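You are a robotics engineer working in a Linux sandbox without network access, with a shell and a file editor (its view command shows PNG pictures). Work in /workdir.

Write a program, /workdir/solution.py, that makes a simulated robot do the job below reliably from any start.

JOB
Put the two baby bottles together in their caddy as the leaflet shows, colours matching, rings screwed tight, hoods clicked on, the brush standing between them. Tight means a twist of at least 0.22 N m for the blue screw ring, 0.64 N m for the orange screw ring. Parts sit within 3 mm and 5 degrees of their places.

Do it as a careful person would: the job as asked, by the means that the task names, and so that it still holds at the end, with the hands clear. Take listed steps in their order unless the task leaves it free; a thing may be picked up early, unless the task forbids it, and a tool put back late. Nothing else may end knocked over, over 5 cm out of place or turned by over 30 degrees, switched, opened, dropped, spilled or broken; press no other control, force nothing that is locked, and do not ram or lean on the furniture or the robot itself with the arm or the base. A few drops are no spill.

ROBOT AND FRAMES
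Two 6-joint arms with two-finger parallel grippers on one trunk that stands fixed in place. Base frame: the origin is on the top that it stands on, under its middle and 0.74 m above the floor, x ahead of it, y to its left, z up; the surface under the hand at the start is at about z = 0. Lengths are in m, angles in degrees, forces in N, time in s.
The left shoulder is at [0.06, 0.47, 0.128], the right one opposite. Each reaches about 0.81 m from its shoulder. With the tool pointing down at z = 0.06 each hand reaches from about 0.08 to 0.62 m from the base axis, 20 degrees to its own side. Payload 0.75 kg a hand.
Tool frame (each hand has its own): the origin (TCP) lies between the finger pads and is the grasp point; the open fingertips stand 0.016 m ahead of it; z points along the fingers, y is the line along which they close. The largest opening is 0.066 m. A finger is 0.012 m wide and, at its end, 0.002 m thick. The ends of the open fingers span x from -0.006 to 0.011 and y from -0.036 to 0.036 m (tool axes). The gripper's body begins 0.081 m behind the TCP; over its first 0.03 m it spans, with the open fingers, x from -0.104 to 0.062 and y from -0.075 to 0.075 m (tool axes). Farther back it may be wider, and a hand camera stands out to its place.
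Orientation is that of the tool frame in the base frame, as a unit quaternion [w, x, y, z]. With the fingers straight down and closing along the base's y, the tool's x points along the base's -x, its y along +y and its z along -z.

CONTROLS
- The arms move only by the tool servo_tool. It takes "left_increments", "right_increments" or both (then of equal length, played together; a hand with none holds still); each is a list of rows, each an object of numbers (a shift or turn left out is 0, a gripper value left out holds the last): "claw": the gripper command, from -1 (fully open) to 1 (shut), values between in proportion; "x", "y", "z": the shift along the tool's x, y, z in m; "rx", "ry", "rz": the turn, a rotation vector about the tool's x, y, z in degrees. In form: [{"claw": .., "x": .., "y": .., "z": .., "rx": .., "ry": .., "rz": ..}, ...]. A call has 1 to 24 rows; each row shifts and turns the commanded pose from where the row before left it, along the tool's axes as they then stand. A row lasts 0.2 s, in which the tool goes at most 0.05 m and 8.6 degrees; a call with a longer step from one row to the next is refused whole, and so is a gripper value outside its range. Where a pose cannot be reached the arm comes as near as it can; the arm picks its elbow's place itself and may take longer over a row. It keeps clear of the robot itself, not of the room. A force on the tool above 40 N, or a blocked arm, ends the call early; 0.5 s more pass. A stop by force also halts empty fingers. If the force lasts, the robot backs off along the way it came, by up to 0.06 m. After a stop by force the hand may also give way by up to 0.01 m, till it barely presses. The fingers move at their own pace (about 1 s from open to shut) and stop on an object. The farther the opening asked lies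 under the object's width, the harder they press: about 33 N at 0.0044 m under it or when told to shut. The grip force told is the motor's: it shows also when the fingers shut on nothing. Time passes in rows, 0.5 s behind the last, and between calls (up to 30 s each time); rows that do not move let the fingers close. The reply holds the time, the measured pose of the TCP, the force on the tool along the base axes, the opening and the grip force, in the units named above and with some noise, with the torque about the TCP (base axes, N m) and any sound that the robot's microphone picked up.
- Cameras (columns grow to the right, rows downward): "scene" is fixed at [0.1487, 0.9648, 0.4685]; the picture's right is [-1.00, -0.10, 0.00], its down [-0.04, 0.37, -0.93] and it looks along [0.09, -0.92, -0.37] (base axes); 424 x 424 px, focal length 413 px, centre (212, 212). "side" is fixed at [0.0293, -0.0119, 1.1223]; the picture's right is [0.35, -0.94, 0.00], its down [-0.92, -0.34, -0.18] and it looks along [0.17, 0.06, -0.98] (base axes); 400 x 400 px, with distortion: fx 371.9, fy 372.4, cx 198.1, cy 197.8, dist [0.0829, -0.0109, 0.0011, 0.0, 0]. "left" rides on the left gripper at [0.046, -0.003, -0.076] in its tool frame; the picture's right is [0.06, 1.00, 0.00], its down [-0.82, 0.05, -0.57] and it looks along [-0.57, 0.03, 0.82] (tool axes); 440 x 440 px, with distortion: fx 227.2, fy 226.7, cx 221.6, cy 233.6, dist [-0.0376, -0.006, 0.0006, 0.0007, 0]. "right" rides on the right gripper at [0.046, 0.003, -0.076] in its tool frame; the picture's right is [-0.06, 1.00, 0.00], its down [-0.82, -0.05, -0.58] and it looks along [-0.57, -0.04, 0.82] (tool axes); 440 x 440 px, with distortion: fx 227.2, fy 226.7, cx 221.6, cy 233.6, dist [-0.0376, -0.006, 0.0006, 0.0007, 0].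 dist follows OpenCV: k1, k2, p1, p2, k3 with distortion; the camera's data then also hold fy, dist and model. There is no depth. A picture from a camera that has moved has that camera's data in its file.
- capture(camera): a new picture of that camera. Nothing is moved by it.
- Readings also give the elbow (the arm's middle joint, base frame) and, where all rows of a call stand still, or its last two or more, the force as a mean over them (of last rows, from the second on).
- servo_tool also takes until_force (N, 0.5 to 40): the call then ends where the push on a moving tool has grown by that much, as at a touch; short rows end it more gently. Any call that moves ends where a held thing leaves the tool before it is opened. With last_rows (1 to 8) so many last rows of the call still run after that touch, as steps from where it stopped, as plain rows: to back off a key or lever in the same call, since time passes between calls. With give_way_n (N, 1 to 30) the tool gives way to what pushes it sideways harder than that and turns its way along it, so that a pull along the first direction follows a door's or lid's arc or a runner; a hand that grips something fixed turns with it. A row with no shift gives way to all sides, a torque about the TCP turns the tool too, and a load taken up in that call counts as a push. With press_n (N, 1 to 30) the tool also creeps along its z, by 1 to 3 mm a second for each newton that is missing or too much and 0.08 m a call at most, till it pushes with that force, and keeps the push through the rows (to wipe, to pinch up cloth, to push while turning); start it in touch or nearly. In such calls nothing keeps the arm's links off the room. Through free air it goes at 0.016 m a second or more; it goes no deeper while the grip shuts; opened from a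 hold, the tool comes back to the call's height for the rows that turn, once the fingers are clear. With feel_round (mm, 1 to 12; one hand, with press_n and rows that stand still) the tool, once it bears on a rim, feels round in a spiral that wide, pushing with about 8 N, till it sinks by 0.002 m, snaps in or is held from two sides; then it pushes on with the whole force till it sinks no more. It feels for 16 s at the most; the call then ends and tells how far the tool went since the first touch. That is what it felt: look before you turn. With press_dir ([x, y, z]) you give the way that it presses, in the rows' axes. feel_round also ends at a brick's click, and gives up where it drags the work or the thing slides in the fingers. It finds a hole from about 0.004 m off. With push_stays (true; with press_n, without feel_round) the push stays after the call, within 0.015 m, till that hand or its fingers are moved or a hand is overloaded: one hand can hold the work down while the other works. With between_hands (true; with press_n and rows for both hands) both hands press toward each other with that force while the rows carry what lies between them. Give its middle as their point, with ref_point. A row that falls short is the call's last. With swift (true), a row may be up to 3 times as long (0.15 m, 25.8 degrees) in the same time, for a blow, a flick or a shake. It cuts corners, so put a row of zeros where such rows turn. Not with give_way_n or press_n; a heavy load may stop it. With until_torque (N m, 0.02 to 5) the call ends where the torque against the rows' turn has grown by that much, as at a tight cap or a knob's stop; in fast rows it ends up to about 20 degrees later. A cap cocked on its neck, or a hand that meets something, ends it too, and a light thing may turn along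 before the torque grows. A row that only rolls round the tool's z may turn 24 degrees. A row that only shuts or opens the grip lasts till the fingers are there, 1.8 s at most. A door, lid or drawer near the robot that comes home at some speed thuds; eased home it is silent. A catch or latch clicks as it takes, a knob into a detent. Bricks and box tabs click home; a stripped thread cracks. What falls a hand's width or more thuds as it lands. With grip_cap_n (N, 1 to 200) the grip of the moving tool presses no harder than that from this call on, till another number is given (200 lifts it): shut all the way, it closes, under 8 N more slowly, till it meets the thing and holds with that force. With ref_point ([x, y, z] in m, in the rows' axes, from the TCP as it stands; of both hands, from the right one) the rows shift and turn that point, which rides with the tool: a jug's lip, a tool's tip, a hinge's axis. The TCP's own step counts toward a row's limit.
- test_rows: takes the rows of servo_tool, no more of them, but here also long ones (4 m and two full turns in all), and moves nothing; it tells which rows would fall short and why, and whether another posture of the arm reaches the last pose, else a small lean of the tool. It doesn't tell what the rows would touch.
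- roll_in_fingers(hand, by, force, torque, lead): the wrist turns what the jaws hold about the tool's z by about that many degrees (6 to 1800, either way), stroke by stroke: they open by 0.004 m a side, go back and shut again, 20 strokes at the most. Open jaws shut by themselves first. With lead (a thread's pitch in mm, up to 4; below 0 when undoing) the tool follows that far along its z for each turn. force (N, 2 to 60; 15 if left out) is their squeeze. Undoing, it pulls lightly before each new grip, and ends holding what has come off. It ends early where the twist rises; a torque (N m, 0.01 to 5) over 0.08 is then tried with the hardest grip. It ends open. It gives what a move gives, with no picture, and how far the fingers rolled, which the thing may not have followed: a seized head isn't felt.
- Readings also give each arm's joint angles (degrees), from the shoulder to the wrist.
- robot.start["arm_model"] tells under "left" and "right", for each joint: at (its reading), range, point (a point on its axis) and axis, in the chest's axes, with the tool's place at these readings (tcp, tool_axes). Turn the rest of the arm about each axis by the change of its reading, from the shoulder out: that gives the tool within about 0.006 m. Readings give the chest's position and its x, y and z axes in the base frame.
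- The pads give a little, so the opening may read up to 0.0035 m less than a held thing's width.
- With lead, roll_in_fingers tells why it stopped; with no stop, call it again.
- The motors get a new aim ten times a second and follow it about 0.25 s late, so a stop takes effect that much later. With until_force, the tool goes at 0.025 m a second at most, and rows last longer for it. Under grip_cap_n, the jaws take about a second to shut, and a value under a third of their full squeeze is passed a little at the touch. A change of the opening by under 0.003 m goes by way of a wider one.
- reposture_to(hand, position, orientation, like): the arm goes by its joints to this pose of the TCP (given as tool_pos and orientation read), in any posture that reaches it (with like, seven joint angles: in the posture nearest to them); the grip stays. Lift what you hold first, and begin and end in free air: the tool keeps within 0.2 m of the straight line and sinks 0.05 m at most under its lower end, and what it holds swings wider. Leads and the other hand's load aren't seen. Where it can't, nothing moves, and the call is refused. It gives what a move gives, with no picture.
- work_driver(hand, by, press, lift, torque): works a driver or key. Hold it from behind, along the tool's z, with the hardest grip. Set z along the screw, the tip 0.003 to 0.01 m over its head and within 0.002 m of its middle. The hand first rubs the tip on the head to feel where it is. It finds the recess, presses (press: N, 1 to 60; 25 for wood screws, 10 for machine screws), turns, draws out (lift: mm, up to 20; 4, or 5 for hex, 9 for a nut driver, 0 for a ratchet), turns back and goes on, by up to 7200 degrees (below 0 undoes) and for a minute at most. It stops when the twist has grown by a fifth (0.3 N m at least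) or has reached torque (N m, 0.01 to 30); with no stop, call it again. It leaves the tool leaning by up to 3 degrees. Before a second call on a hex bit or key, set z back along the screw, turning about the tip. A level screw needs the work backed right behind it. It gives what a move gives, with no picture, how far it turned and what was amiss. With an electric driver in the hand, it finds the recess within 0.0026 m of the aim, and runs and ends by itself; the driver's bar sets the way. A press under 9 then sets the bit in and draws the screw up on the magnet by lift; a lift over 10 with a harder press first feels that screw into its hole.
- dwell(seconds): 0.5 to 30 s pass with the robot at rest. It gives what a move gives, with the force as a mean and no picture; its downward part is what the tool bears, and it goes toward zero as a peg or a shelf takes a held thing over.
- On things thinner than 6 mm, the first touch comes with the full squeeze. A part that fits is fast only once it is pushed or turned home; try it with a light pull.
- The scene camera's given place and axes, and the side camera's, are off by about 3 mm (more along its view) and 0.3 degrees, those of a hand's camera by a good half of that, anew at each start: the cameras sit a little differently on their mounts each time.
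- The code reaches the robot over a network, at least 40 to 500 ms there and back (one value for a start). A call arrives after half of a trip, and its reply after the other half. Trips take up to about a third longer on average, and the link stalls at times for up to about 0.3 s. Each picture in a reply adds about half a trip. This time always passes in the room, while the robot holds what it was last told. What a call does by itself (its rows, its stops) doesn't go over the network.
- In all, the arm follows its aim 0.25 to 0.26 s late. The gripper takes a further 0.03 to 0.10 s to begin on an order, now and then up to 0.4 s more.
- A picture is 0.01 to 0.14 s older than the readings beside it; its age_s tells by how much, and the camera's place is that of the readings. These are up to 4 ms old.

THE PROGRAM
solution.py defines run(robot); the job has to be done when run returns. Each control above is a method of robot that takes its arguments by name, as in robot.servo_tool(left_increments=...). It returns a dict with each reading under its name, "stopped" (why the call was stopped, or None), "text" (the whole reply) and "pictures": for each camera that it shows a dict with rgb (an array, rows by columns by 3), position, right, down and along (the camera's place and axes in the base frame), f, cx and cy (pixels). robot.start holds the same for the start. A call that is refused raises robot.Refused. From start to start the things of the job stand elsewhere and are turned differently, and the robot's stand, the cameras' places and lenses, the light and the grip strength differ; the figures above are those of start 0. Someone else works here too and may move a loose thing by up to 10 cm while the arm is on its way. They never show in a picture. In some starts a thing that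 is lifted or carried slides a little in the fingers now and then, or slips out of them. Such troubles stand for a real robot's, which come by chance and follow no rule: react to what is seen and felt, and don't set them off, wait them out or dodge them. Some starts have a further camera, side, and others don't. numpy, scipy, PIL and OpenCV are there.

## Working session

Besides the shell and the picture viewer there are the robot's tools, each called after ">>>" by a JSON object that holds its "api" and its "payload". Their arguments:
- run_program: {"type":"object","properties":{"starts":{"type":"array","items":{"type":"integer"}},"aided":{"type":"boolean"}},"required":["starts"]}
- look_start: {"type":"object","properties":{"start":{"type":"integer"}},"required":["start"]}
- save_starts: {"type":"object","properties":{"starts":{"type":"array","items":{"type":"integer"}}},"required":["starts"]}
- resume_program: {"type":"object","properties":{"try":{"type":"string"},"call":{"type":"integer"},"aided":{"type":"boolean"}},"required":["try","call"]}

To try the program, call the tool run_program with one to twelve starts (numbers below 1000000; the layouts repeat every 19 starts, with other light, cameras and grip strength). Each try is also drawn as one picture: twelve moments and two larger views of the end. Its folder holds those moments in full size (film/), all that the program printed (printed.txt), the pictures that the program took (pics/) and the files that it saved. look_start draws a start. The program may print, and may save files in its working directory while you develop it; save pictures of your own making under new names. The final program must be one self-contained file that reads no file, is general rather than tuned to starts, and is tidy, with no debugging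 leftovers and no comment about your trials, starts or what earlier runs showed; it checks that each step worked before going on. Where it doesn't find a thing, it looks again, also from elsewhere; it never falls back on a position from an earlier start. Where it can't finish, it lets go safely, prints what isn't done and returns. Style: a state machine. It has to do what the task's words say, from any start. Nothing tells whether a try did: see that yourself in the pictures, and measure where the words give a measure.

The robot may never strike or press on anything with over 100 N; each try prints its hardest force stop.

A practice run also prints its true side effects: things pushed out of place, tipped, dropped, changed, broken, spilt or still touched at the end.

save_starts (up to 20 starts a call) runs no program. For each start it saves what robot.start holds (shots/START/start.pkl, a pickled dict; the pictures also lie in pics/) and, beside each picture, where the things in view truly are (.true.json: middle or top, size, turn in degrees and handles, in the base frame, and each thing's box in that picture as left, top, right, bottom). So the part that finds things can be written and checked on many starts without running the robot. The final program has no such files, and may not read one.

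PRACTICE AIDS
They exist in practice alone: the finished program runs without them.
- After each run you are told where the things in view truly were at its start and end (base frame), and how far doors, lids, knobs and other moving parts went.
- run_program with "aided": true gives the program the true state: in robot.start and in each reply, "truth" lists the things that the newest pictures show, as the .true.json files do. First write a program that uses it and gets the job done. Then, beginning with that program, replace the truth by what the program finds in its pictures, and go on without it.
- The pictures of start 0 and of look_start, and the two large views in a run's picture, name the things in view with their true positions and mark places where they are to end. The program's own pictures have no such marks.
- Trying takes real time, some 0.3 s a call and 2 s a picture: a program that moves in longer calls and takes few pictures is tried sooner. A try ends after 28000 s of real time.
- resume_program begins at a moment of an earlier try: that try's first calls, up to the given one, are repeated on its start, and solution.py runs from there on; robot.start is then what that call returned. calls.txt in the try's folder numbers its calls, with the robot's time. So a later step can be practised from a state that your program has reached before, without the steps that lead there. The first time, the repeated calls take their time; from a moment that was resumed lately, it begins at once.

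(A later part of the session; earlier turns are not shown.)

>>> {"api": "run_program", "payload": {"starts": [25,26,29,30,31,32,33,34,35,36,37,57], "aided": true}}

```text
start 25: the program ran to its end; ended at 1222 s after 594 calls; force stops 0; side effects: none; picture: runs/033_start25/film.png
truly, at the start (base frame, m): bottle caddy middle [0.181, -0.005, 0.015], turned -94.0 degrees; blue feeding bottle middle [0.357, 0.148, 0.059], turned -53.0 degrees; green vent tube middle [0.291, -0.082, 0.05], turned 176.0 degrees; bottle teat middle [0.089, 0.027, 0.022], turned -89.0 degrees; orange feeding bottle middle [0.239, -0.182, 0.059], turned 46.0 degrees; green vent tube middle [0.401, 0.007, 0.038], turned 124.0 degrees; bottle teat middle [0.343, -0.209, 0.022], turned 172.0 degrees; teat brush middle [0.293, 0.001, 0.082], turned -76.0 degrees; blue screw ring middle [0.112, 0.293, 0.014], turned 99.0 degrees; blue bottle hood middle [0.377, 0.242, 0.025], turned 30.0 degrees; orange screw ring middle [0.172, -0.311, 0.014], turned 77.0 degrees; orange bottle hood middle [0.31, -0.303, 0.025], turned 113.0 degrees; drip stand middle [0.293, 0.001, 0.035], turned -76.0 degrees; leaflet middle [0.523, -0.026, 0.133], turned -92.0 degrees
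truly, at the end (base frame, m): bottle caddy middle [0.181, -0.005, 0.015], turned -94.0 degrees; blue feeding bottle middle [0.187, 0.062, 0.067], turned -166.0 degrees; green vent tube middle [0.176, -0.074, 0.102], turned 101.0 degrees; bottle teat middle [0.186, 0.062, 0.157], turned -146.0 degrees; orange feeding bottle middle [0.177, -0.073, 0.067], turned -30.0 degrees; green vent tube middle [0.186, 0.062, 0.102], turned -35.0 degrees; bottle teat middle [0.176, -0.074, 0.157], turned 109.0 degrees; teat brush middle [0.181, -0.006, 0.084], turned -167.0 degrees; blue screw ring middle [0.187, 0.062, 0.129], turned -52.0 degrees; blue bottle hood middle [0.187, 0.062, 0.16], turned -5.0 degrees; orange screw ring middle [0.177, -0.073, 0.129], turned 180.0 degrees; orange bottle hood middle [0.177, -0.073, 0.16], turned 146.0 degrees; mug middle [0.54, -0.55, 0.048], turned -82.0 degrees
put_down: the green tube does not go down to its place
put_down: the green tube does not go down to its place
put_down: the green tube does not go down to its place
The job is done.

start 26: the program ran to its end; ended at 1031 s after 500 calls; force stops 0; side effects: none; picture: runs/033_start26/film.png
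truly, at the start (base frame, m): bottle caddy middle [0.23, 0.031, 0.015], turned -90.0 degrees; blue feeding bottle middle [0.305, 0.217, 0.059], turned -100.0 degrees; green vent tube middle [0.301, 0.114, 0.014], turned 46.0 degrees; bottle teat middle [0.381, 0.307, 0.022], turned -85.0 degrees; orange feeding bottle middle [0.32, -0.088, 0.059], turned -97.0 degrees; green vent tube middle [0.109, 0.222, 0.038], turned -92.0 degrees; bottle teat middle [0.355, -0.197, 0.022], turned 9.0 degrees; teat brush middle [0.364, 0.048, 0.082], turned -104.0 degrees; blue screw ring middle [0.152, 0.322, 0.014], turned 100.0 degrees; blue bottle hood middle [0.274, 0.365, 0.025], turned 101.0 degrees; orange screw ring middle [0.121, -0.14, 0.014], turned -57.0 degrees; orange bottle hood middle [0.276, -0.247, 0.025], turned 104.0 degrees; mug middle [0.59, -0.5, 0.048], turned -82.0 degrees; drip stand middle [0.364, 0.048, 0.035], turned -104.0 degrees; leaflet middle [0.564, 0.101, 0.133], turned -88.0 degrees
truly, at the end (base frame, m): bottle caddy middle [0.229, 0.03, 0.015], turned -90.0 degrees; blue feeding bottle middle [0.229, 0.098, 0.067], turned 167.0 degrees; green vent tube middle [0.229, -0.038, 0.102], turned 89.0 degrees; bottle teat middle [0.229, 0.097, 0.157], turned 163.0 degrees; orange feeding bottle middle [0.229, -0.037, 0.067], turned -170.0 degrees; green vent tube middle [0.228, 0.098, 0.102], turned -161.0 degrees; bottle teat middle [0.229, -0.038, 0.157], turned -52.0 degrees; teat brush middle [0.229, 0.03, 0.084], turned 76.0 degrees; blue screw ring middle [0.229, 0.098, 0.129], turned -49.0 degrees; blue bottle hood middle [0.229, 0.098, 0.16], turned 71.0 degrees; orange screw ring middle [0.229, -0.037, 0.129], turned 2.0 degrees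; orange bottle hood middle [0.229, -0.037, 0.16], turned 114.0 degrees; mug middle [0.59, -0.5, 0.048], turned -82.0 degrees
grasp: the green tube is not between the fingers
grasp: the fingers did not close on the orange ring
The job is done.

start 29: the program ran to its end; ended at 810 s after 489 calls; force stops 0; side effects: none; picture: runs/033_start29/film.png
truly, at the start (base frame, m): bottle caddy middle [0.229, -0.048, 0.015], turned -96.0 degrees; blue feeding bottle middle [0.412, 0.124, 0.059], turned -78.0 degrees; green vent tube middle [0.39, -0.309, 0.038], turned 7.0 degrees; bottle teat middle [0.286, 0.145, 0.022], turned 3.0 degrees; orange feeding bottle middle [0.276, -0.221, 0.059], turned 69.0 degrees; green vent tube middle [0.409, -0.139, 0.038], turned -36.0 degrees; bottle teat middle [0.113, -0.123, 0.022], turned 93.0 degrees; teat brush middle [0.389, -0.037, 0.082], turned -92.0 degrees; blue screw ring middle [0.078, 0.132, 0.014], turned -76.0 degrees; blue bottle hood middle [0.242, 0.249, 0.025], turned 78.0 degrees; orange screw ring middle [0.144, -0.336, 0.014], turned 171.0 degrees; orange bottle hood middle [0.243, -0.363, 0.025], turned 39.0 degrees; drip stand middle [0.389, -0.037, 0.035], turned -92.0 degrees; leaflet middle [0.577, -0.039, 0.133], turned -88.0 degrees
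truly, at the end (base frame, m): bottle caddy middle [0.229, -0.047, 0.015], turned -96.0 degrees; blue feeding bottle middle [0.236, 0.02, 0.067], turned 179.0 degrees; green vent tube middle [0.222, -0.115, 0.102], turned -52.0 degrees; bottle teat middle [0.236, 0.021, 0.157], turned -96.0 degrees; orange feeding bottle middle [0.222, -0.115, 0.067], turned -7.0 degrees; green vent tube middle [0.236, 0.021, 0.102], turned -118.0 degrees; bottle teat middle [0.222, -0.115, 0.157], turned -14.0 degrees; teat brush middle [0.229, -0.046, 0.084], turned 163.0 degrees; blue screw ring middle [0.236, 0.02, 0.129], turned 75.0 degrees; blue bottle hood middle [0.236, 0.02, 0.16], turned 139.0 degrees; orange screw ring middle [0.222, -0.115, 0.129], turned 154.0 degrees; orange bottle hood middle [0.222, -0.115, 0.16], turned 59.0 degrees; mug middle [0.59, -0.6, 0.048], turned -82.0 degrees
The job is done.

start 30: the program ran to its end; ended at 787 s after 457 calls; force stops 0; side effects: none; picture: runs/033_start30/film.png
truly, at the start (base frame, m): bottle caddy middle [0.251, -0.027, 0.015], turned -96.0 degrees; blue feeding bottle middle [0.433, 0.15, 0.059], turned -100.0 degrees; green vent tube middle [0.462, -0.097, 0.038], turned -104.0 degrees; bottle teat middle [0.287, 0.248, 0.022], turned -28.0 degrees; orange feeding bottle middle [0.379, -0.249, 0.059], turned -144.0 degrees; green vent tube middle [0.391, -0.159, 0.038], turned -149.0 degrees; bottle teat middle [0.103, -0.263, 0.022], turned -163.0 degrees; teat brush middle [0.366, -0.019, 0.082], turned -93.0 degrees; blue screw ring middle [0.344, 0.159, 0.014], turned 113.0 degrees; blue bottle hood middle [0.406, 0.274, 0.025], turned -169.0 degrees; orange screw ring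 middle [0.251, -0.277, 0.014], turned -158.0 degrees; orange bottle hood middle [0.439, -0.351, 0.025], turned 87.0 degrees; drip stand middle [0.366, -0.019, 0.035], turned -93.0 degrees; leaflet middle [0.626, -0.077, 0.133], turned -89.0 degrees
truly, at the end (base frame, m): bottle caddy middle [0.251, -0.027, 0.015], turned -96.0 degrees; blue feeding bottle middle [0.257, 0.04, 0.067], turned 150.0 degrees; green vent tube middle [0.257, 0.041, 0.102], turned -154.0 degrees; bottle teat middle [0.257, 0.04, 0.157], turned -123.0 degrees; orange feeding bottle middle [0.244, -0.094, 0.067], turned 157.0 degrees; green vent tube middle [0.244, -0.094, 0.102], turned 137.0 degrees; bottle teat middle [0.244, -0.094, 0.157], turned 93.0 degrees; teat brush middle [0.251, -0.027, 0.084], turned 84.0 degrees; blue screw ring middle [0.257, 0.04, 0.129], turned -155.0 degrees; blue bottle hood middle [0.257, 0.04, 0.16], turned 160.0 degrees; orange screw ring middle [0.244, -0.094, 0.129], turned -37.0 degrees; orange bottle hood middle [0.244, -0.094, 0.16], turned 123.0 degrees
The job is done.

start 31: the program ran to its end; ended at 916 s after 377 calls; force stops 0; side effects: none; picture: runs/033_start31/film.png
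truly, at the start (base frame, m): bottle caddy middle [0.29, 0.03, 0.015], turned -101.0 degrees; blue feeding bottle middle [0.427, 0.146, 0.059], turned -104.0 degrees; green vent tube middle [0.309, -0.204, 0.038], turned -13.0 degrees; bottle teat middle [0.113, 0.144, 0.022], turned -93.0 degrees; orange feeding bottle middle [0.408, -0.18, 0.059], turned -128.0 degrees; green vent tube middle [0.441, 0.052, 0.014], turned -166.0 degrees; bottle teat middle [0.322, -0.286, 0.022], turned -174.0 degrees; teat brush middle [0.427, -0.017, 0.082], turned -74.0 degrees; blue screw ring middle [0.257, 0.221, 0.014], turned 14.0 degrees; blue bottle hood middle [0.283, 0.321, 0.025], turned -37.0 degrees; orange screw ring middle [0.157, -0.214, 0.014], turned 98.0 degrees; orange bottle hood middle [0.247, -0.299, 0.025], turned 102.0 degrees; drip stand middle [0.427, -0.017, 0.035], turned -74.0 degrees; leaflet middle [0.611, 0.002, 0.133], turned -89.0 degrees
truly, at the end (base frame, m): bottle caddy middle [0.29, 0.03, 0.015], turned -101.0 degrees; blue feeding bottle middle [0.39, -0.116, 0.027], turned -156.0 degrees; green vent tube middle [0.368, -0.076, 0.015], turned 170.0 degrees; bottle teat middle [0.113, 0.144, 0.022], turned -93.0 degrees; orange feeding bottle middle [0.277, -0.036, 0.067], turned -100.0 degrees; green vent tube middle [0.445, 0.043, 0.014], turned -136.0 degrees; bottle teat middle [0.322, -0.286, 0.022], turned -174.0 degrees; teat brush middle [0.427, -0.034, 0.082], turned -62.0 degrees; blue screw ring middle [0.257, 0.221, 0.014], turned 14.0 degrees; blue bottle hood middle [0.283, 0.321, 0.025], turned -37.0 degrees; orange screw ring middle [0.157, -0.214, 0.014], turned 98.0 degrees; orange bottle hood middle [0.247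, -0.299, 0.025], turned 102.0 degrees; mug middle [0.64, -0.55, 0.048], turned -82.0 degrees
grasp: the fingers did not close on the green tube
search: not found: green tube
search: not found: green tube
search: not found: green tube
approach: the green tube is not where it was
check_seat: the green tube does not sit in its place
search: not found: green tube, green tube
search: not found: green tube, green tube
Traceback (most recent call last):
  File "solution.py", line 2170, in run
    try: _J.run()
         ~~~~~~^^
  File "solution.py", line 1757, in run
    state = state()
  File "solution.py", line 2142, in g
    if time.time() - s.t0 > _CAP or s.troubles > _TROUBLES: raise RuntimeError('development cap')
                                                            ^^^^^^^^^^^^^^^^^^^^^^^^^^^^^^^^^^^^^
RuntimeError: development cap

start 32: the program ran to its end; ended at 935 s after 506 calls; force stops 0; side effects: none; picture: runs/033_start32/film.png
truly, at the start (base frame, m): bottle caddy middle [0.185, 0.028, 0.015], turned -91.0 degrees; blue feeding bottle middle [0.335, 0.236, 0.059], turned 74.0 degrees; green vent tube middle [0.347, 0.346, 0.038], turned 140.0 degrees; bottle teat middle [0.138, 0.199, 0.022], turned -152.0 degrees; orange feeding bottle middle [0.297, -0.119, 0.059], turned -119.0 degrees; green vent tube middle [0.073, -0.091, 0.038], turned 180.0 degrees; bottle teat middle [0.184, -0.355, 0.022], turned -5.0 degrees; teat brush middle [0.317, 0.089, 0.082], turned -95.0 degrees; blue screw ring middle [0.058, 0.231, 0.014], turned -79.0 degrees; blue bottle hood middle [0.243, 0.382, 0.025], turned 96.0 degrees; orange screw ring middle [0.128, -0.204, 0.014], turned -154.0 degrees; orange bottle hood middle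 [0.291, -0.25, 0.025], turned 61.0 degrees; drip stand middle [0.317, 0.089, 0.035], turned -95.0 degrees; leaflet middle [0.499, -0.041, 0.133], turned -100.0 degrees
truly, at the end (base frame, m): bottle caddy middle [0.184, 0.026, 0.015], turned -91.0 degrees; blue feeding bottle middle [0.186, 0.093, 0.067], turned -37.0 degrees; green vent tube middle [0.185, 0.093, 0.102], turned 27.0 degrees; bottle teat middle [0.186, 0.093, 0.157], turned 114.0 degrees; orange feeding bottle middle [0.184, -0.043, 0.067], turned 171.0 degrees; green vent tube middle [0.184, -0.043, 0.102], turned 58.0 degrees; bottle teat middle [0.184, -0.043, 0.157], turned 36.0 degrees; teat brush middle [0.185, 0.025, 0.084], turned -125.0 degrees; blue screw ring middle [0.186, 0.093, 0.129], turned 47.0 degrees; blue bottle hood middle [0.186, 0.093, 0.16], turned 70.0 degrees; orange screw ring middle [0.184, -0.043, 0.129], turned -68.0 degrees; orange bottle hood middle [0.184, -0.043, 0.16], turned 80.0 degrees; mug middle [0.54, -0.5, 0.048], turned -82.0 degrees
survey: not everything was found
approach: the cream teat is not where it was
The job is done.

start 33: the program ran to its end; ended at 810 s after 454 calls; force stops 0; side effects: none; picture: runs/033_start33/film.png
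truly, at the start (base frame, m): bottle caddy middle [0.223, -0.056, 0.015], turned -86.0 degrees; blue feeding bottle middle [0.372, 0.142, 0.059], turned -71.0 degrees; green vent tube middle [0.358, -0.092, 0.05], turned 154.0 degrees; bottle teat middle [0.17, 0.135, 0.022], turned -66.0 degrees; orange feeding bottle middle [0.426, -0.238, 0.059], turned -24.0 degrees; green vent tube middle [0.257, 0.15, 0.038], turned 70.0 degrees; bottle teat middle [0.112, -0.046, 0.022], turned -5.0 degrees; teat brush middle [0.359, -0.007, 0.082], turned -69.0 degrees; blue screw ring middle [0.171, 0.223, 0.014], turned 81.0 degrees; blue bottle hood middle [0.262, 0.246, 0.025], turned 55.0 degrees; orange screw ring middle [0.325, -0.257, 0.014], turned 122.0 degrees; orange bottle hood middle [0.339, -0.377, 0.025], turned 46.0 degrees; drip stand middle [0.359, -0.007, 0.035], turned -69.0 degrees; leaflet middle [0.584, -0.036, 0.133], turned -91.0 degrees
truly, at the end (base frame, m): bottle caddy middle [0.222, -0.056, 0.015], turned -86.0 degrees; blue feeding bottle middle [0.217, 0.012, 0.067], turned -174.0 degrees; green vent tube middle [0.228, -0.122, 0.102], turned 83.0 degrees; bottle teat middle [0.217, 0.012, 0.157], turned -117.0 degrees; orange feeding bottle middle [0.228, -0.123, 0.067], turned -79.0 degrees; green vent tube middle [0.217, 0.012, 0.102], turned -12.0 degrees; bottle teat middle [0.228, -0.123, 0.157], turned -109.0 degrees; teat brush middle [0.222, -0.056, 0.084], turned 111.0 degrees; blue screw ring middle [0.217, 0.012, 0.129], turned -168.0 degrees; blue bottle hood middle [0.217, 0.012, 0.16], turned 82.0 degrees; orange screw ring middle [0.228, -0.123, 0.129], turned -105.0 degrees; orange bottle hood middle [0.228, -0.123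, 0.16], turned 81.0 degrees; mug middle [0.59, -0.6, 0.048], turned -82.0 degrees
The job is done.

start 34: the program ran to its end; ended at 874 s after 470 calls; force stops 0; side effects: none; picture: runs/033_start34/film.png
truly, at the start (base frame, m): bottle caddy middle [0.277, -0.043, 0.015], turned -89.0 degrees; blue feeding bottle middle [0.354, 0.122, 0.059], turned -72.0 degrees; green vent tube middle [0.435, 0.029, 0.038], turned 6.0 degrees; bottle teat middle [0.11, 0.146, 0.022], turned -9.0 degrees; orange feeding bottle middle [0.333, -0.253, 0.059], turned -74.0 degrees; green vent tube middle [0.224, -0.232, 0.038], turned 22.0 degrees; bottle teat middle [0.082, -0.064, 0.022], turned -140.0 degrees; teat brush middle [0.405, -0.027, 0.082], turned -62.0 degrees; blue screw ring middle [0.271, 0.261, 0.014], turned 113.0 degrees; blue bottle hood middle [0.451, 0.162, 0.025], turned 123.0 degrees; orange screw ring middle [0.127, -0.282, 0.014], turned 179.0 degrees; orange bottle hood middle [0.26, -0.357, 0.025], turned 96.0 degrees; drip stand middle [0.405, -0.027, 0.035], turned -62.0 degrees; leaflet middle [0.632, -0.106, 0.133], turned -89.0 degrees
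truly, at the end (base frame, m): bottle caddy middle [0.277, -0.043, 0.015], turned -89.0 degrees; blue feeding bottle middle [0.276, 0.025, 0.067], turned -168.0 degrees; green vent tube middle [0.277, 0.026, 0.102], turned -92.0 degrees; bottle teat middle [0.277, 0.025, 0.157], turned 48.0 degrees; orange feeding bottle middle [0.278, -0.111, 0.067], turned -151.0 degrees; green vent tube middle [0.278, -0.111, 0.102], turned -68.0 degrees; bottle teat middle [0.278, -0.112, 0.157], turned 89.0 degrees; teat brush middle [0.277, -0.042, 0.084], turned -62.0 degrees; blue screw ring middle [0.276, 0.025, 0.129], turned -130.0 degrees; blue bottle hood middle [0.276, 0.025, 0.16], turned 120.0 degrees; orange screw ring middle [0.278, -0.111, 0.129], turned -106.0 degrees; orange bottle hood middle [0.278, -0.111, 0.16], turned 114.0 degrees
The job is done.

start 35: the program ran to its end; ended at 860 s after 474 calls; force stops 0; side effects: none; picture: runs/033_start35/film.png
truly, at the start (base frame, m): bottle caddy middle [0.285, -0.05, 0.015], turned -90.0 degrees; blue feeding bottle middle [0.353, 0.123, 0.059], turned -67.0 degrees; green vent tube middle [0.417, -0.093, 0.05], turned 52.0 degrees; bottle teat middle [0.128, -0.145, 0.022], turned 99.0 degrees; orange feeding bottle middle [0.38, -0.204, 0.059], turned -68.0 degrees; green vent tube middle [0.203, -0.04, 0.038], turned -108.0 degrees; bottle teat middle [0.177, -0.311, 0.022], turned 133.0 degrees; teat brush middle [0.427, -0.028, 0.082], turned -67.0 degrees; blue screw ring middle [0.186, 0.159, 0.014], turned 75.0 degrees; blue bottle hood middle [0.242, 0.261, 0.025], turned 74.0 degrees; orange screw ring middle [0.268, -0.274, 0.014], turned -90.0 degrees; orange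 bottle hood middle [0.306, -0.386, 0.025], turned 76.0 degrees; drip stand middle [0.427, -0.028, 0.035], turned -67.0 degrees; leaflet middle [0.612, 0.062, 0.133], turned -89.0 degrees
truly, at the end (base frame, m): bottle caddy middle [0.284, -0.051, 0.015], turned -91.0 degrees; blue feeding bottle middle [0.284, 0.017, 0.067], turned -165.0 degrees; green vent tube middle [0.283, -0.119, 0.102], turned 21.0 degrees; bottle teat middle [0.285, 0.017, 0.157], turned -102.0 degrees; orange feeding bottle middle [0.283, -0.119, 0.067], turned -142.0 degrees; green vent tube middle [0.285, 0.017, 0.102], turned 124.0 degrees; bottle teat middle [0.283, -0.119, 0.157], turned 55.0 degrees; teat brush middle [0.284, -0.051, 0.084], turned -156.0 degrees; blue screw ring middle [0.284, 0.017, 0.129], turned 64.0 degrees; blue bottle hood middle [0.284, 0.017, 0.16], turned -59.0 degrees; orange screw ring middle [0.283, -0.119, 0.129], turned 16.0 degrees; orange bottle hood middle [0.283, -0.119, 0.16], turned 98.0 degrees
approach: the blue hood is not where it was
The job is done.

start 36: the program ran to its end; ended at 923 s after 480 calls; force stops 0; side effects: none; picture: runs/033_start36/film.png
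truly, at the start (base frame, m): bottle caddy middle [0.248, -0.013, 0.015], turned -95.0 degrees; blue feeding bottle middle [0.353, 0.142, 0.059], turned -90.0 degrees; green vent tube middle [0.452, 0.215, 0.038], turned 138.0 degrees; bottle teat middle [0.08, 0.146, 0.022], turned -143.0 degrees; orange feeding bottle middle [0.36, -0.196, 0.059], turned -97.0 degrees; green vent tube middle [0.468, 0.019, 0.038], turned 134.0 degrees; bottle teat middle [0.468, -0.071, 0.022], turned -106.0 degrees; teat brush middle [0.373, -0.021, 0.082], turned -91.0 degrees; blue screw ring middle [0.203, 0.279, 0.014], turned -128.0 degrees; blue bottle hood middle [0.339, 0.288, 0.025], turned 88.0 degrees; orange screw ring middle [0.145, -0.168, 0.014], turned -66.0 degrees; orange bottle hood middle [0.394, -0.297, 0.025], turned 88.0 degrees; drip stand middle [0.373, -0.021, 0.035], turned -91.0 degrees; leaflet middle [0.618, -0.006, 0.133], turned -89.0 degrees
truly, at the end (base frame, m): bottle caddy middle [0.247, -0.014, 0.015], turned -96.0 degrees; blue feeding bottle middle [0.253, 0.054, 0.067], turned 170.0 degrees; green vent tube middle [0.253, 0.055, 0.102], turned 23.0 degrees; bottle teat middle [0.253, 0.054, 0.157], turned 146.0 degrees; orange feeding bottle middle [0.24, -0.081, 0.067], turned -156.0 degrees; green vent tube middle [0.24, -0.082, 0.102], turned 47.0 degrees; bottle teat middle [0.24, -0.081, 0.157], turned -164.0 degrees; teat brush middle [0.248, -0.014, 0.084], turned -76.0 degrees; blue screw ring middle [0.253, 0.054, 0.129], turned -23.0 degrees; blue bottle hood middle [0.253, 0.054, 0.16], turned 68.0 degrees; orange screw ring middle [0.24, -0.081, 0.129], turned 47.0 degrees; orange bottle hood middle [0.24, -0.081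, 0.16], turned 122.0 degrees; mug middle [0.64, -0.55, 0.048], turned -82.0 degrees
approach: the cream teat is not where it was
The job is done.

start 37: the program ran to its end; ended at 980 s after 568 calls; force stops 0; side effects: none; picture: runs/033_start37/film.png
truly, at the start (base frame, m): bottle caddy middle [0.17, -0.064, 0.015], turned -99.0 degrees; blue feeding bottle middle [0.315, 0.13, 0.059], turned -144.0 degrees; green vent tube middle [0.067, -0.147, 0.038], turned 117.0 degrees; bottle teat middle [0.199, 0.126, 0.022], turned -16.0 degrees; orange feeding bottle middle [0.319, -0.233, 0.059], turned 41.0 degrees; green vent tube middle [0.072, 0.131, 0.038], turned -8.0 degrees; bottle teat middle [0.008, -0.316, 0.022], turned -78.0 degrees; teat brush middle [0.292, -0.097, 0.082], turned -100.0 degrees; blue screw ring middle [0.135, 0.221, 0.014], turned 108.0 degrees; blue bottle hood middle [0.27, 0.255, 0.025], turned 78.0 degrees; orange screw ring middle [0.139, -0.242, 0.014], turned 112.0 degrees; orange bottle hood middle [0.29, -0.369, 0.025], turned 77.0 degrees; drip stand middle [0.292, -0.097, 0.035], turned -100.0 degrees; leaflet middle [0.529, -0.08, 0.133], turned -89.0 degrees; mug middle [0.54, -0.6, 0.048], turned -82.0 degrees
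truly, at the end (base frame, m): bottle caddy middle [0.171, -0.063, 0.015], turned -100.0 degrees; blue feeding bottle middle [0.183, 0.004, 0.067], turned 113.0 degrees; green vent tube middle [0.159, -0.129, 0.102], turned -139.0 degrees; bottle teat middle [0.183, 0.004, 0.157], turned -115.0 degrees; orange feeding bottle middle [0.16, -0.129, 0.067], turned -170.0 degrees; green vent tube middle [0.183, 0.003, 0.102], turned -77.0 degrees; bottle teat middle [0.16, -0.129, 0.157], turned 164.0 degrees; teat brush middle [0.17, -0.063, 0.084], turned -24.0 degrees; blue screw ring middle [0.183, 0.004, 0.129], turned -153.0 degrees; blue bottle hood middle [0.183, 0.004, 0.16], turned -6.0 degrees; orange screw ring middle [0.16, -0.129, 0.129], turned 62.0 degrees; orange bottle hood middle [0.16, -0.129, 0.16], turned 125.0 degrees; mug middle [0.54, -0.6, 0.048], turned -82.0 degrees
approach: the cream teat is not where it was
grasp: the purple brush is not between the fingers
The job is done.

start 57: the program ran to its end; ended at 1176 s after 664 calls; force stops 0; side effects: none; picture: runs/033_start57/film.png
truly, at the start (base frame, m): bottle caddy middle [0.302, 0.015, 0.015], turned -94.0 degrees; blue feeding bottle middle [0.402, 0.244, 0.059], turned -108.0 degrees; green vent tube middle [0.456, 0.126, 0.038], turned 84.0 degrees; bottle teat middle [0.234, 0.235, 0.022], turned -96.0 degrees; orange feeding bottle middle [0.428, -0.167, 0.059], turned 155.0 degrees; green vent tube middle [0.476, -0.089, 0.038], turned -93.0 degrees; bottle teat middle [0.092, -0.043, 0.022], turned -161.0 degrees; teat brush middle [0.423, 0.042, 0.082], turned -76.0 degrees; blue screw ring middle [0.127, 0.245, 0.014], turned 82.0 degrees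; blue bottle hood middle [0.341, 0.386, 0.025], turned -40.0 degrees; orange screw ring middle [0.179, -0.265, 0.014], turned -74.0 degrees; orange bottle hood middle [0.465, -0.278, 0.025], turned 5.0 degrees; mug middle [0.64, -0.5, 0.048], turned -82.0 degrees
truly, at the end (base frame, m): bottle caddy middle [0.301, 0.013, 0.015], turned -94.0 degrees; blue feeding bottle middle [0.306, 0.081, 0.067], turned 147.0 degrees; green vent tube middle [0.306, 0.081, 0.102], turned -25.0 degrees; bottle teat middle [0.306, 0.081, 0.157], turned -175.0 degrees; orange feeding bottle middle [0.296, -0.055, 0.067], turned 87.0 degrees; green vent tube middle [0.296, -0.055, 0.102], turned -114.0 degrees; bottle teat middle [0.296, -0.055, 0.157], turned 87.0 degrees; teat brush middle [0.301, 0.013, 0.084], turned 5.0 degrees; blue screw ring middle [0.306, 0.081, 0.129], turned -150.0 degrees; blue bottle hood middle [0.306, 0.081, 0.16], turned -53.0 degrees; orange screw ring middle [0.296, -0.055, 0.129], turned 10.0 degrees; orange bottle hood middle [0.296, -0.055, 0.16], turned 24.0 degrees; mug middle [0.64, -0.5, 0.048], turned -82.0 degrees
put_down: the purple brush does not go down to its place
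put_down: the purple brush does not go down to its place
carry: the robot refused reposture_to: it found no way there; nothing moved
The job is done.
```

```bash
cd /workdir; python3 dev/hist.py 033_start31; sed -n '/plan green tube/,$p' runs/033_start31/out.txt | grep -v "^recover\|^choose" | cut -c1-150 | head -70
```

```text
== 033_start31
  call 105 pic 31 green vent tube [0.441, 0.052, 0.014] 75 -> [0.445, 0.043, 0.014] 75
  call 105 pic 31 teat brush [0.427, -0.017, 0.082] 0 -> [0.427, -0.034, 0.082] 0
  call 111 pic 34 drip stand [0.427, -0.017, 0.035] 0 -> [0.428, -0.034, 0.035] 0
  plan green tube left tilt -45 cost 1.3 seat [438.2, 56.4, 13.8]
approach  [call 91 pic 28 t=172 real 280] ('tube', 'blue')
    confirm pic 29 sup 0.68 shift [0.9, 1.1, 1.6] err [0.6, 1.8, 1.4] tilt 74.5/75
grasp  [call 95 pic 29 t=181 real 288] ('tube', 'blue')
    confirm pic 30 sup 0.81 shift [0.1, -0.0, -0.7] err [0.8, 1.8, 0.7] tilt 74.5/75
  TROUBLE the fingers did not close on the green tube
search  [call 102 pic 30 t=192 real 297] ('tube', 'blue')
    caddy 1083/1370 [-0.4, 0.4] 0.01
    caddy 2351/2782 [-0.0, -0.1] -0.01
  TROUBLE not found: green tube
search  [call 136 pic 46 t=269 real 437] ('tube', 'blue')
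    caddy 1093/1401 [0.0, 0.2] -0.04
    caddy 2324/2742 [0.1, -0.3] 0.04
  TROUBLE not found: green tube
search  [call 170 pic 62 t=380 real 567] ('tube', 'blue')
    caddy 1222/1467 [-0.1, 0.2] -0.04
    caddy 2490/2861 [0.1, -0.2] 0.02
  TROUBLE not found: green tube
search  [call 204 pic 78 t=483 real 689] ('tube', 'blue')
    caddy 1079/1363 [-0.0, 0.2] 0.03
  plan green tube right tilt 30 cost 3.0 seat [308.5, -199.8, 38.6]
approach  [call 221 pic 86 t=534 real 748] ('tube', 'blue')
    confirm pic 87 sup 0.79 shift [1.2, -1.2, 0.7] err [3.3, -0.8, 1.4] tilt 0.5/0
grasp  [call 225 pic 87 t=559 real 769] ('tube', 'blue')
    confirm pic 88 sup 0.71 shift [-0.1, -0.4, -0.3] err [3.2, -1.2, 1.1] tilt 0.3/0
    gap 0.0407 foot in tool [37.9, -0.0, 72.1]
carry  [call 233 pic 88 t=571 real 780] ('tube', 'blue')
put_down  [call 235 pic 88 t=577 real 786] ('tube', 'blue')
    held pic 89 sup 0.64 shift [0.2, 0.0, 0.8] swing -0.6 gap 0.0407 err [0.1, -0.1, 0.8] tilt 0.2/1
    caddy 27/30 [0.2, -0.5] -0.10
    held pic 90 sup 0.71 shift [0.1, -0.2, -0.4] swing 0.2 gap 0.0407 err [-0.3, -0.3, 0.7] tilt 0.6/1
    caddy 44/65 [0.4, 0.3] -0.10
    lowered [1.1, 3.5, -6.9] left 5.7 foot off [2.0, 5.7, 5.8] F [0.7 3.  7. ]
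    held pic 91 sup 0.72 shift [0.1, 0.3, 0.2] swing -0.1 gap 0.0407 err [-0.4, -0.8, 0.9] tilt 0.3/0
    caddy 36/55 [0.1, 0.3] -0.14
    lowered [0.5, 1.6, -14.2] left 1.3 foot off [0.7, 2.3, 1.3] F [0.2 0.4 4.4]
check_seat  [call 250 pic 91 t=597 real 815] ('tube', 'blue')
    caddy 99/133 [0.2, -0.4] -0.01
    in_seat pic 92 sup 0.84 shift [0.1, -0.7, 1.0] err [-1.0, -0.9, 0.5] tilt 0.3/0
    seated off [0.3, -0.4, 0.0] err [-0.8, -0.6, -0.5] tilt 0.0/0
  plan green tube right tilt 0 cost 0.4 seat [308.6, -199.9, 38.5]
approach  [call 253 pic 92 t=600 real 820] ('tube', 'orange')
    confirm pic 93 sup 0.00
    confirm pic 95 sup 0.00
  TROUBLE the green tube is not where it was
search  [call 261 pic 95 t=612 real 835] ('tube', 'orange')
    caddy 1233/1338 [-0.2, -0.1] 0.02
  plan green tube right tilt -75 cost 3.1 seat [299.9, 101.8, 159.7]
approach  [call 277 pic 103 t=642 real 890] ('tube', 'orange')
    confirm pic 104 sup 0.16 shift [-1.5, -0.8, -2.4] err [-2.0, -0.8, 55.2] tilt 179.3/0
    confirm pic 105 sup 0.51 shift [-0.5, -0.4, 0.9] err [-1.0, -0.4, 58.5] tilt 179.3/0
grasp  [call 288 pic 105 t=697 real 947] ('tube', 'orange')
    confirm pic 106 sup 0.37 shift [-0.5, -0.6, -0.5] err [-1.5, -1.0, 58.0] tilt 179.2/0
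    gap 0.0411 foot in tool [-68.2, -0.0, 27.4]
carry  [call 294 pic 106 t=706 real 957] ('tube', 'orange')
put_down  [call 297 pic 106 t=720 real 980] ('tube', 'orange')
    held pic 107 sup 0.33 shift [-0.2, 0.3, -0.5] swing -0.3 gap 0.0409 err [0.5, -0.2, -59.1] tilt 0.5/179
    caddy 95/109 [-0.5, 0.4] 0.16
    held pic 108 sup 0.45 shift [-0.1, 0.0, -0.3] swing -0.2 gap 0.0409 err [1.2, -0.6, -58.3] tilt 0.1/179
    caddy 55/88 [0.1, -0.2] -0.24
    lowered [0.4, 0.6, -13.2] left -0.0 foot off [0.9, 1.3, 0.0] F [-1.  -0.1  3.2]
check_seat  [call 305 pic 108 t=730 real 1000] ('tube', 'orange')
    307 heard: thud
    caddy 319/347 [0.8, -0.3] -0.18
    in_seat pic 110 sup 0.00
  TROUBLE the green tube does not sit in its place
search  [call 310 pic 110 t=739 real 1012] ('tube', 'orange')
    caddy 1278/1379 [-0.2, -0.2] -0.00
    caddy 2524/2850 [0.0, 0.2] -0.01
  TROUBLE not found: green tube, green tube
```

```bash
cd /workdir; wc -l src/*; cat src/h_scene.py
```

```text
    81 src/a_head.py
   286 src/b_arm.py
   220 src/c_shapes.py
   117 src/d_space.py
    98 src/e_view.py
   193 src/f_calib.py
   187 src/g_find.py
   192 src/h_scene.py
   243 src/i_grip.py
    98 src/j_crew.py
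   360 src/k_job.py
  2075 total


PART_COLOURS = {"bottle": ("blue", "orange"), "tube": ("green", "green"), "teat": ("cream", "cream"),
                "ring": ("blue", "orange"), "hood": ("blue", "orange"), "brush": ("purple",)}
PRINTS = {"blue": np.array([0.045, -0.073, 0.044]), "orange": np.array([0.156, -0.073, 0.044])}
PRINT_FACING = np.array([0, -np.sin(60 * DEG), np.cos(60 * DEG)])
TABLE_MIDDLE = np.array([0.25, 0.0, 0.0])
GONE, FOUND, LIKELY, CERTAIN = 0.18, 0.33, 0.48, 0.62
SLOTS = [(kind, well) for kind in ("bottle", "tube", "teat", "ring", "hood") for well in WELL_OFFSET] + [("brush", None)]
SEAT_HEIGHT = {"bottle": 0.008, "tube": 0.064, "teat": 0.135, "ring": 0.120, "hood": 0.136, "brush": 0.008}
NECK_HEIGHT = 0.13


class Scene:
    """What is known to stand where. A part in doubt keeps its last place as an obstacle."""

    def __init__(self):
        self.caddy, self.stand, self.leaflet = None, None, None
        self.parts = [Thing(kind, colour) for kind, colours in PART_COLOURS.items() for colour in colours]
        self.doubted, self.seated, self.caddy_lost = list(self.parts), {}, False

    @property
    def loose(self):
        return [part for part in self.parts if part not in self.seated.values()]

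    @property
    def known(self):
        return not self.doubted and not self.caddy_lost and self.stand is not None and self.leaflet is not None

    def things(self, *without):
        known = [self.caddy, self.stand, self.leaflet, *self.parts]
        return [t for t in known if t is not None and t.foot is not None and t not in without]

    def solids(self, *without):
        return Solids(FIXTURES + self.things(*without))

    def around(self, pose, part):
        """The things that a hand must keep clear of at a part: not those that it sits on."""
        return self.things(part, *(t for t in self.seated.values() if norm((t.middle - pose.middle)[:2]) < 0.03))

    def seat(self, slot, part):
        """The pose of a part in its slot: over the well's middle, or over the part that goes before it."""
        kind, well = slot
        centre = self.caddy.foot + self.caddy.axes[:, 0] * WELL_OFFSET.get(well, 0)
        for under in SLOTS[:SLOTS.index(slot)]:
            if under[1] == well:
                centre = self.seated[under].centre_at(NECK_HEIGHT)
        return part.at(np.r_[centre[:2], SEAT_HEIGHT[kind]], np.eye(3))

    def part_for(self, slot):
        """A loose part for a slot; of two that are alike, the one that lies more toward that well."""
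        kind, well = slot
        fitting = [part for part in self.loose if part.kind == kind and (part.colour == well or part.colour not in WELL_OFFSET)]
        toward = self.caddy.axes[:, 0] * WELL_OFFSET.get(well, 0)
        return max(fitting, key=lambda part: np.inf if part in self.doubted else part.middle @ toward)

    def doubt(self, part):
        self.seated = {slot: other for slot, other in self.seated.items() if other is not part}
        self.doubted = [other for other in self.doubted if other is not part] + [part]

    def track_caddy(self, views):
        """Fits the caddy again, with what it holds, and notes if it is not where it should be seen."""
        caddy, fitting, in_sight = tracked_caddy(self.caddy, views, self.solids(self.caddy))
        self.caddy_lost = in_sight >= 60 and fitting < 0.3 * in_sight
        if self.caddy_lost:
            caddy, fitting, in_sight = tracked_caddy(sought_caddy(self.caddy, views), views, self.solids(self.caddy, *self.seated.values()))
        if fitting > max(60, 0.4 * in_sight):
            swing, self.caddy_lost = caddy.axes @ self.caddy.axes.T, False
            for part in self.seated.values():
                part.move_to(part.at(caddy.foot + swing @ (part.foot - self.caddy.foot), swing @ part.axes))
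            self.caddy.move_to(caddy)

    def find_stand(self, views):
        stand, solids = Thing("stand", "wood"), self.solids(self.stand)
        fits = [best_fit([(stand.at(spot * [1, 1, 0], about_z(a)), ON_TABLE) for a in np.arange(0, 180, 12) * DEG], views, solids, 0.03)
                for spot in colour_spots("wood", views, TABLE_MIDDLE, 0.6, solids, (0.04,))[:4]]
        stand, support = max(fits, key=lambda fit: fit[1], default=(None, 0))
        self.stand = stand if support > FOUND else self.stand

    def find_leaflet(self, views):
        """Places the leaflet by the two large discs that are printed on it."""
        solids, discs = self.solids(self.leaflet), []
        spread = np.array([0.02, 0.02, 0.003, 0.02, 0.02, 0.3])
        for colour, place in PRINTS.items():
            fits = [best_fit([(Thing("print", colour, spot, aligning(UP, about_z(a) @ PRINT_FACING)), spread)
                              for a in np.arange(-120, -59, 15) * DEG], views, solids)
                    for spot in colour_spots(colour, views, TABLE_MIDDLE + [0.4, 0, 0], 0.35, solids, (place[2],))[:4]]
            discs.append([fit for fit in fits if fit[1] > 0.2])
        spacing = norm(PRINTS["orange"] - PRINTS["blue"])
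        pairs = [(a + b, one.foot, other.foot) for one, a in discs[0] for other, b in discs[1]
                 if abs(norm(one.foot - other.foot) - spacing) < 0.006]
        if pairs:
            _, blue, orange = max(pairs, key=lambda pair: pair[0])
            axes = about_z(np.arctan2(*(orange - blue)[1::-1]))
            self.leaflet = Thing("leaflet", foot=(blue - axes @ PRINTS["blue"]) * [1, 1, 0], axes=axes)

    def freedom(self, part):
        """A part that rests on the table can only slide and spin."""
        if part.kind == "brush" and part.axis[2] > 0.9:
            return np.array([0.02, 0.02, 0.0005, 0.03, 0.03, 0.03])
        resting_level = min(abs(part.axis[2] - axis[2]) for axis in [UP] + rest_axes(part, True)[:2]) < 0.002 + 0.03 * norm(part.axis[:2])
        return ABOUT_ON_TABLE if resting_level and abs(part.foot[2] - part.shape.lowest(part.axis)) < 0.003 else LOOSELY

    def in_seat(self, slot, part, views):
        """Looks for a part at its seat and notes where it is. Returns whether it sits right, or None if it is not there."""
        seat, solids = self.seat(slot, part), self.solids(part)
        pose, support = best_fit([(seat, LOOSELY)], views, solids, 0.008)
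        if support < FOUND:
            return None
        level, level_support = fitted(seat.at(np.r_[pose.middle[:2], seat.foot[2]]), views, solids, ABOUT_ON_TABLE)
        flush = level_support > 0.85 * support or (abs(pose.middle[2] - seat.middle[2]) < 0.0025 and angle_between(pose.axis, UP) < 4 * DEG)
        part.move_to(seat.at(np.r_[level.middle[:2], seat.foot[2]]) if flush else pose)
        if flush and norm(part.foot - seat.foot) < (0.003 if part.kind == "teat" else 0.005):
            self.seated[slot] = part
        return slot in self.seated

    def confirm(self, part, views):
        """Fits a part again where it was; returns whether it is still there."""
        pose, support = best_fit([(part, self.freedom(part))], views, self.solids(part), 0.012)
        if support > FOUND:
            ray = unit(pose.middle - views[0].eye)
            range_unsure = len(views) == 1 and abs(ray[2]) < 0.6
            part.move_to(pose.at(pose.foot - range_unsure * ray * (ray @ (pose.middle - part.middle))))
        return support > FOUND

    def search(self, views):
        """Looks for the parts in doubt: first for standing ones, then for fallen ones, last for those that lie askew."""
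        for colour in dict.fromkeys(part.colour for part in self.doubted):
            holder = self.stand if colour == "purple" else None
            spots, fits = colour_spots(colour, views, TABLE_MIDDLE, 0.6, self.solids(*self.doubted, holder))[:9], []
            for fallen, spot in itertools.product((False, True), spots):
                if self.solids(*self.doubted, holder).distance(spot[None])[0] > 0:
                    fits += [best_fit(guesses_at(part, spot, fallen), views, self.solids(*self.doubted)) for part in self.wanted(colour)]
                    self.accept(fits, CERTAIN)
            self.accept(fits, LIKELY)
            if self.wanted(colour):
                solids = self.solids(*self.doubted)
                for spot in colour_spots(colour, views, TABLE_MIDDLE, 0.45, solids, np.arange(0.015, 0.2, 0.025))[:5]:
                    askew = [askew_fit(part, spot, views, solids) for part in self.wanted(colour)]
                    fits += [(pose, support - (0.05 if self.leans(pose) else 0.15)) for pose, support in askew if pose]
            self.accept(fits, FOUND)
            for brush in self.loose:
                if brush.colour == colour == "purple" and brush not in self.doubted and brush.axis[2] < 0.9:
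                    brush.move_to(bristles_up(brush, views))

    def wanted(self, colour):
        """The parts of a colour that are in doubt, one of each kind."""
        return list({part.kind: part for part in self.doubted if part.colour == colour}.values())

    def accept(self, fits, enough):
        """Gives the well supported poses to the parts in doubt that were nearest to them."""
        for pose, support in sorted(fits, key=lambda fit: -fit[1]):
            takers = [part for part in self.doubted if support > enough and (part.kind, part.colour) == (pose.kind, pose.colour)]
            if takers and self.has_room(pose):
                taker = min(takers, key=lambda part: 1.0 if part.foot is None else norm(part.middle - pose.middle))
                taker.move_to(pose)
                self.doubted.remove(taker)

    def leans(self, pose):
        return gap_between(pose, self.solids(*self.doubted)) < 0.006

    def has_room(self, pose):
        """Whether a part could be there without reaching into the table or into something solid."""
        hollow = [self.caddy, *self.seated.values()] if pose.middle[2] > CADDY_TOP else []
        hollow += [self.stand] * (pose.kind == "brush")
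        copies = [part for part in self.seated.values() if part.colour == pose.colour and norm(part.middle - pose.middle) < 0.025]
        return pose.foot[2] - pose.shape.lowest(pose.axis) > -0.004 and not copies and gap_between(pose, self.solids(*self.doubted, *hollow)) > -0.009

    def review(self, views):
        """Fits the parts that could have been pushed; doubts those that are not where they should be seen."""
        tops = {well: part for (_, well), part in sorted(self.seated.items(), key=lambda item: SLOTS.index(item[0]))}
        for part in self.loose + [part for part in tops.values() if part.kind in ("tube", "teat")]:
            if part not in self.doubted:
                near, solids = best_views(views, part.middle, 8), self.solids(part)
                pose, support = fitted(part, near, solids, self.freedom(part), (3, 2, 2))
                if support > FOUND and part in self.loose:
                    part.move_to(pose)
                if support < GONE and sum(len(outline_in(view, part, solids, 2.0)[0]) for view in near) > 80:
                    self.doubt(part)

    def take_stock(self, views):
        """Finds what is missing in the views; returns whether everything is known."""
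        if not self.stand or fitted(self.stand, best_views(views, self.stand.middle, 8), self.solids(self.stand), ON_TABLE)[1] < GONE:
            self.find_stand(views)
        if not self.leaflet:
            self.find_leaflet(views)
        self.search(views)
        missing = len(self.doubted)
        self.review(views)
        if len(self.doubted) > missing:
            self.search(views)
        return self.known
```

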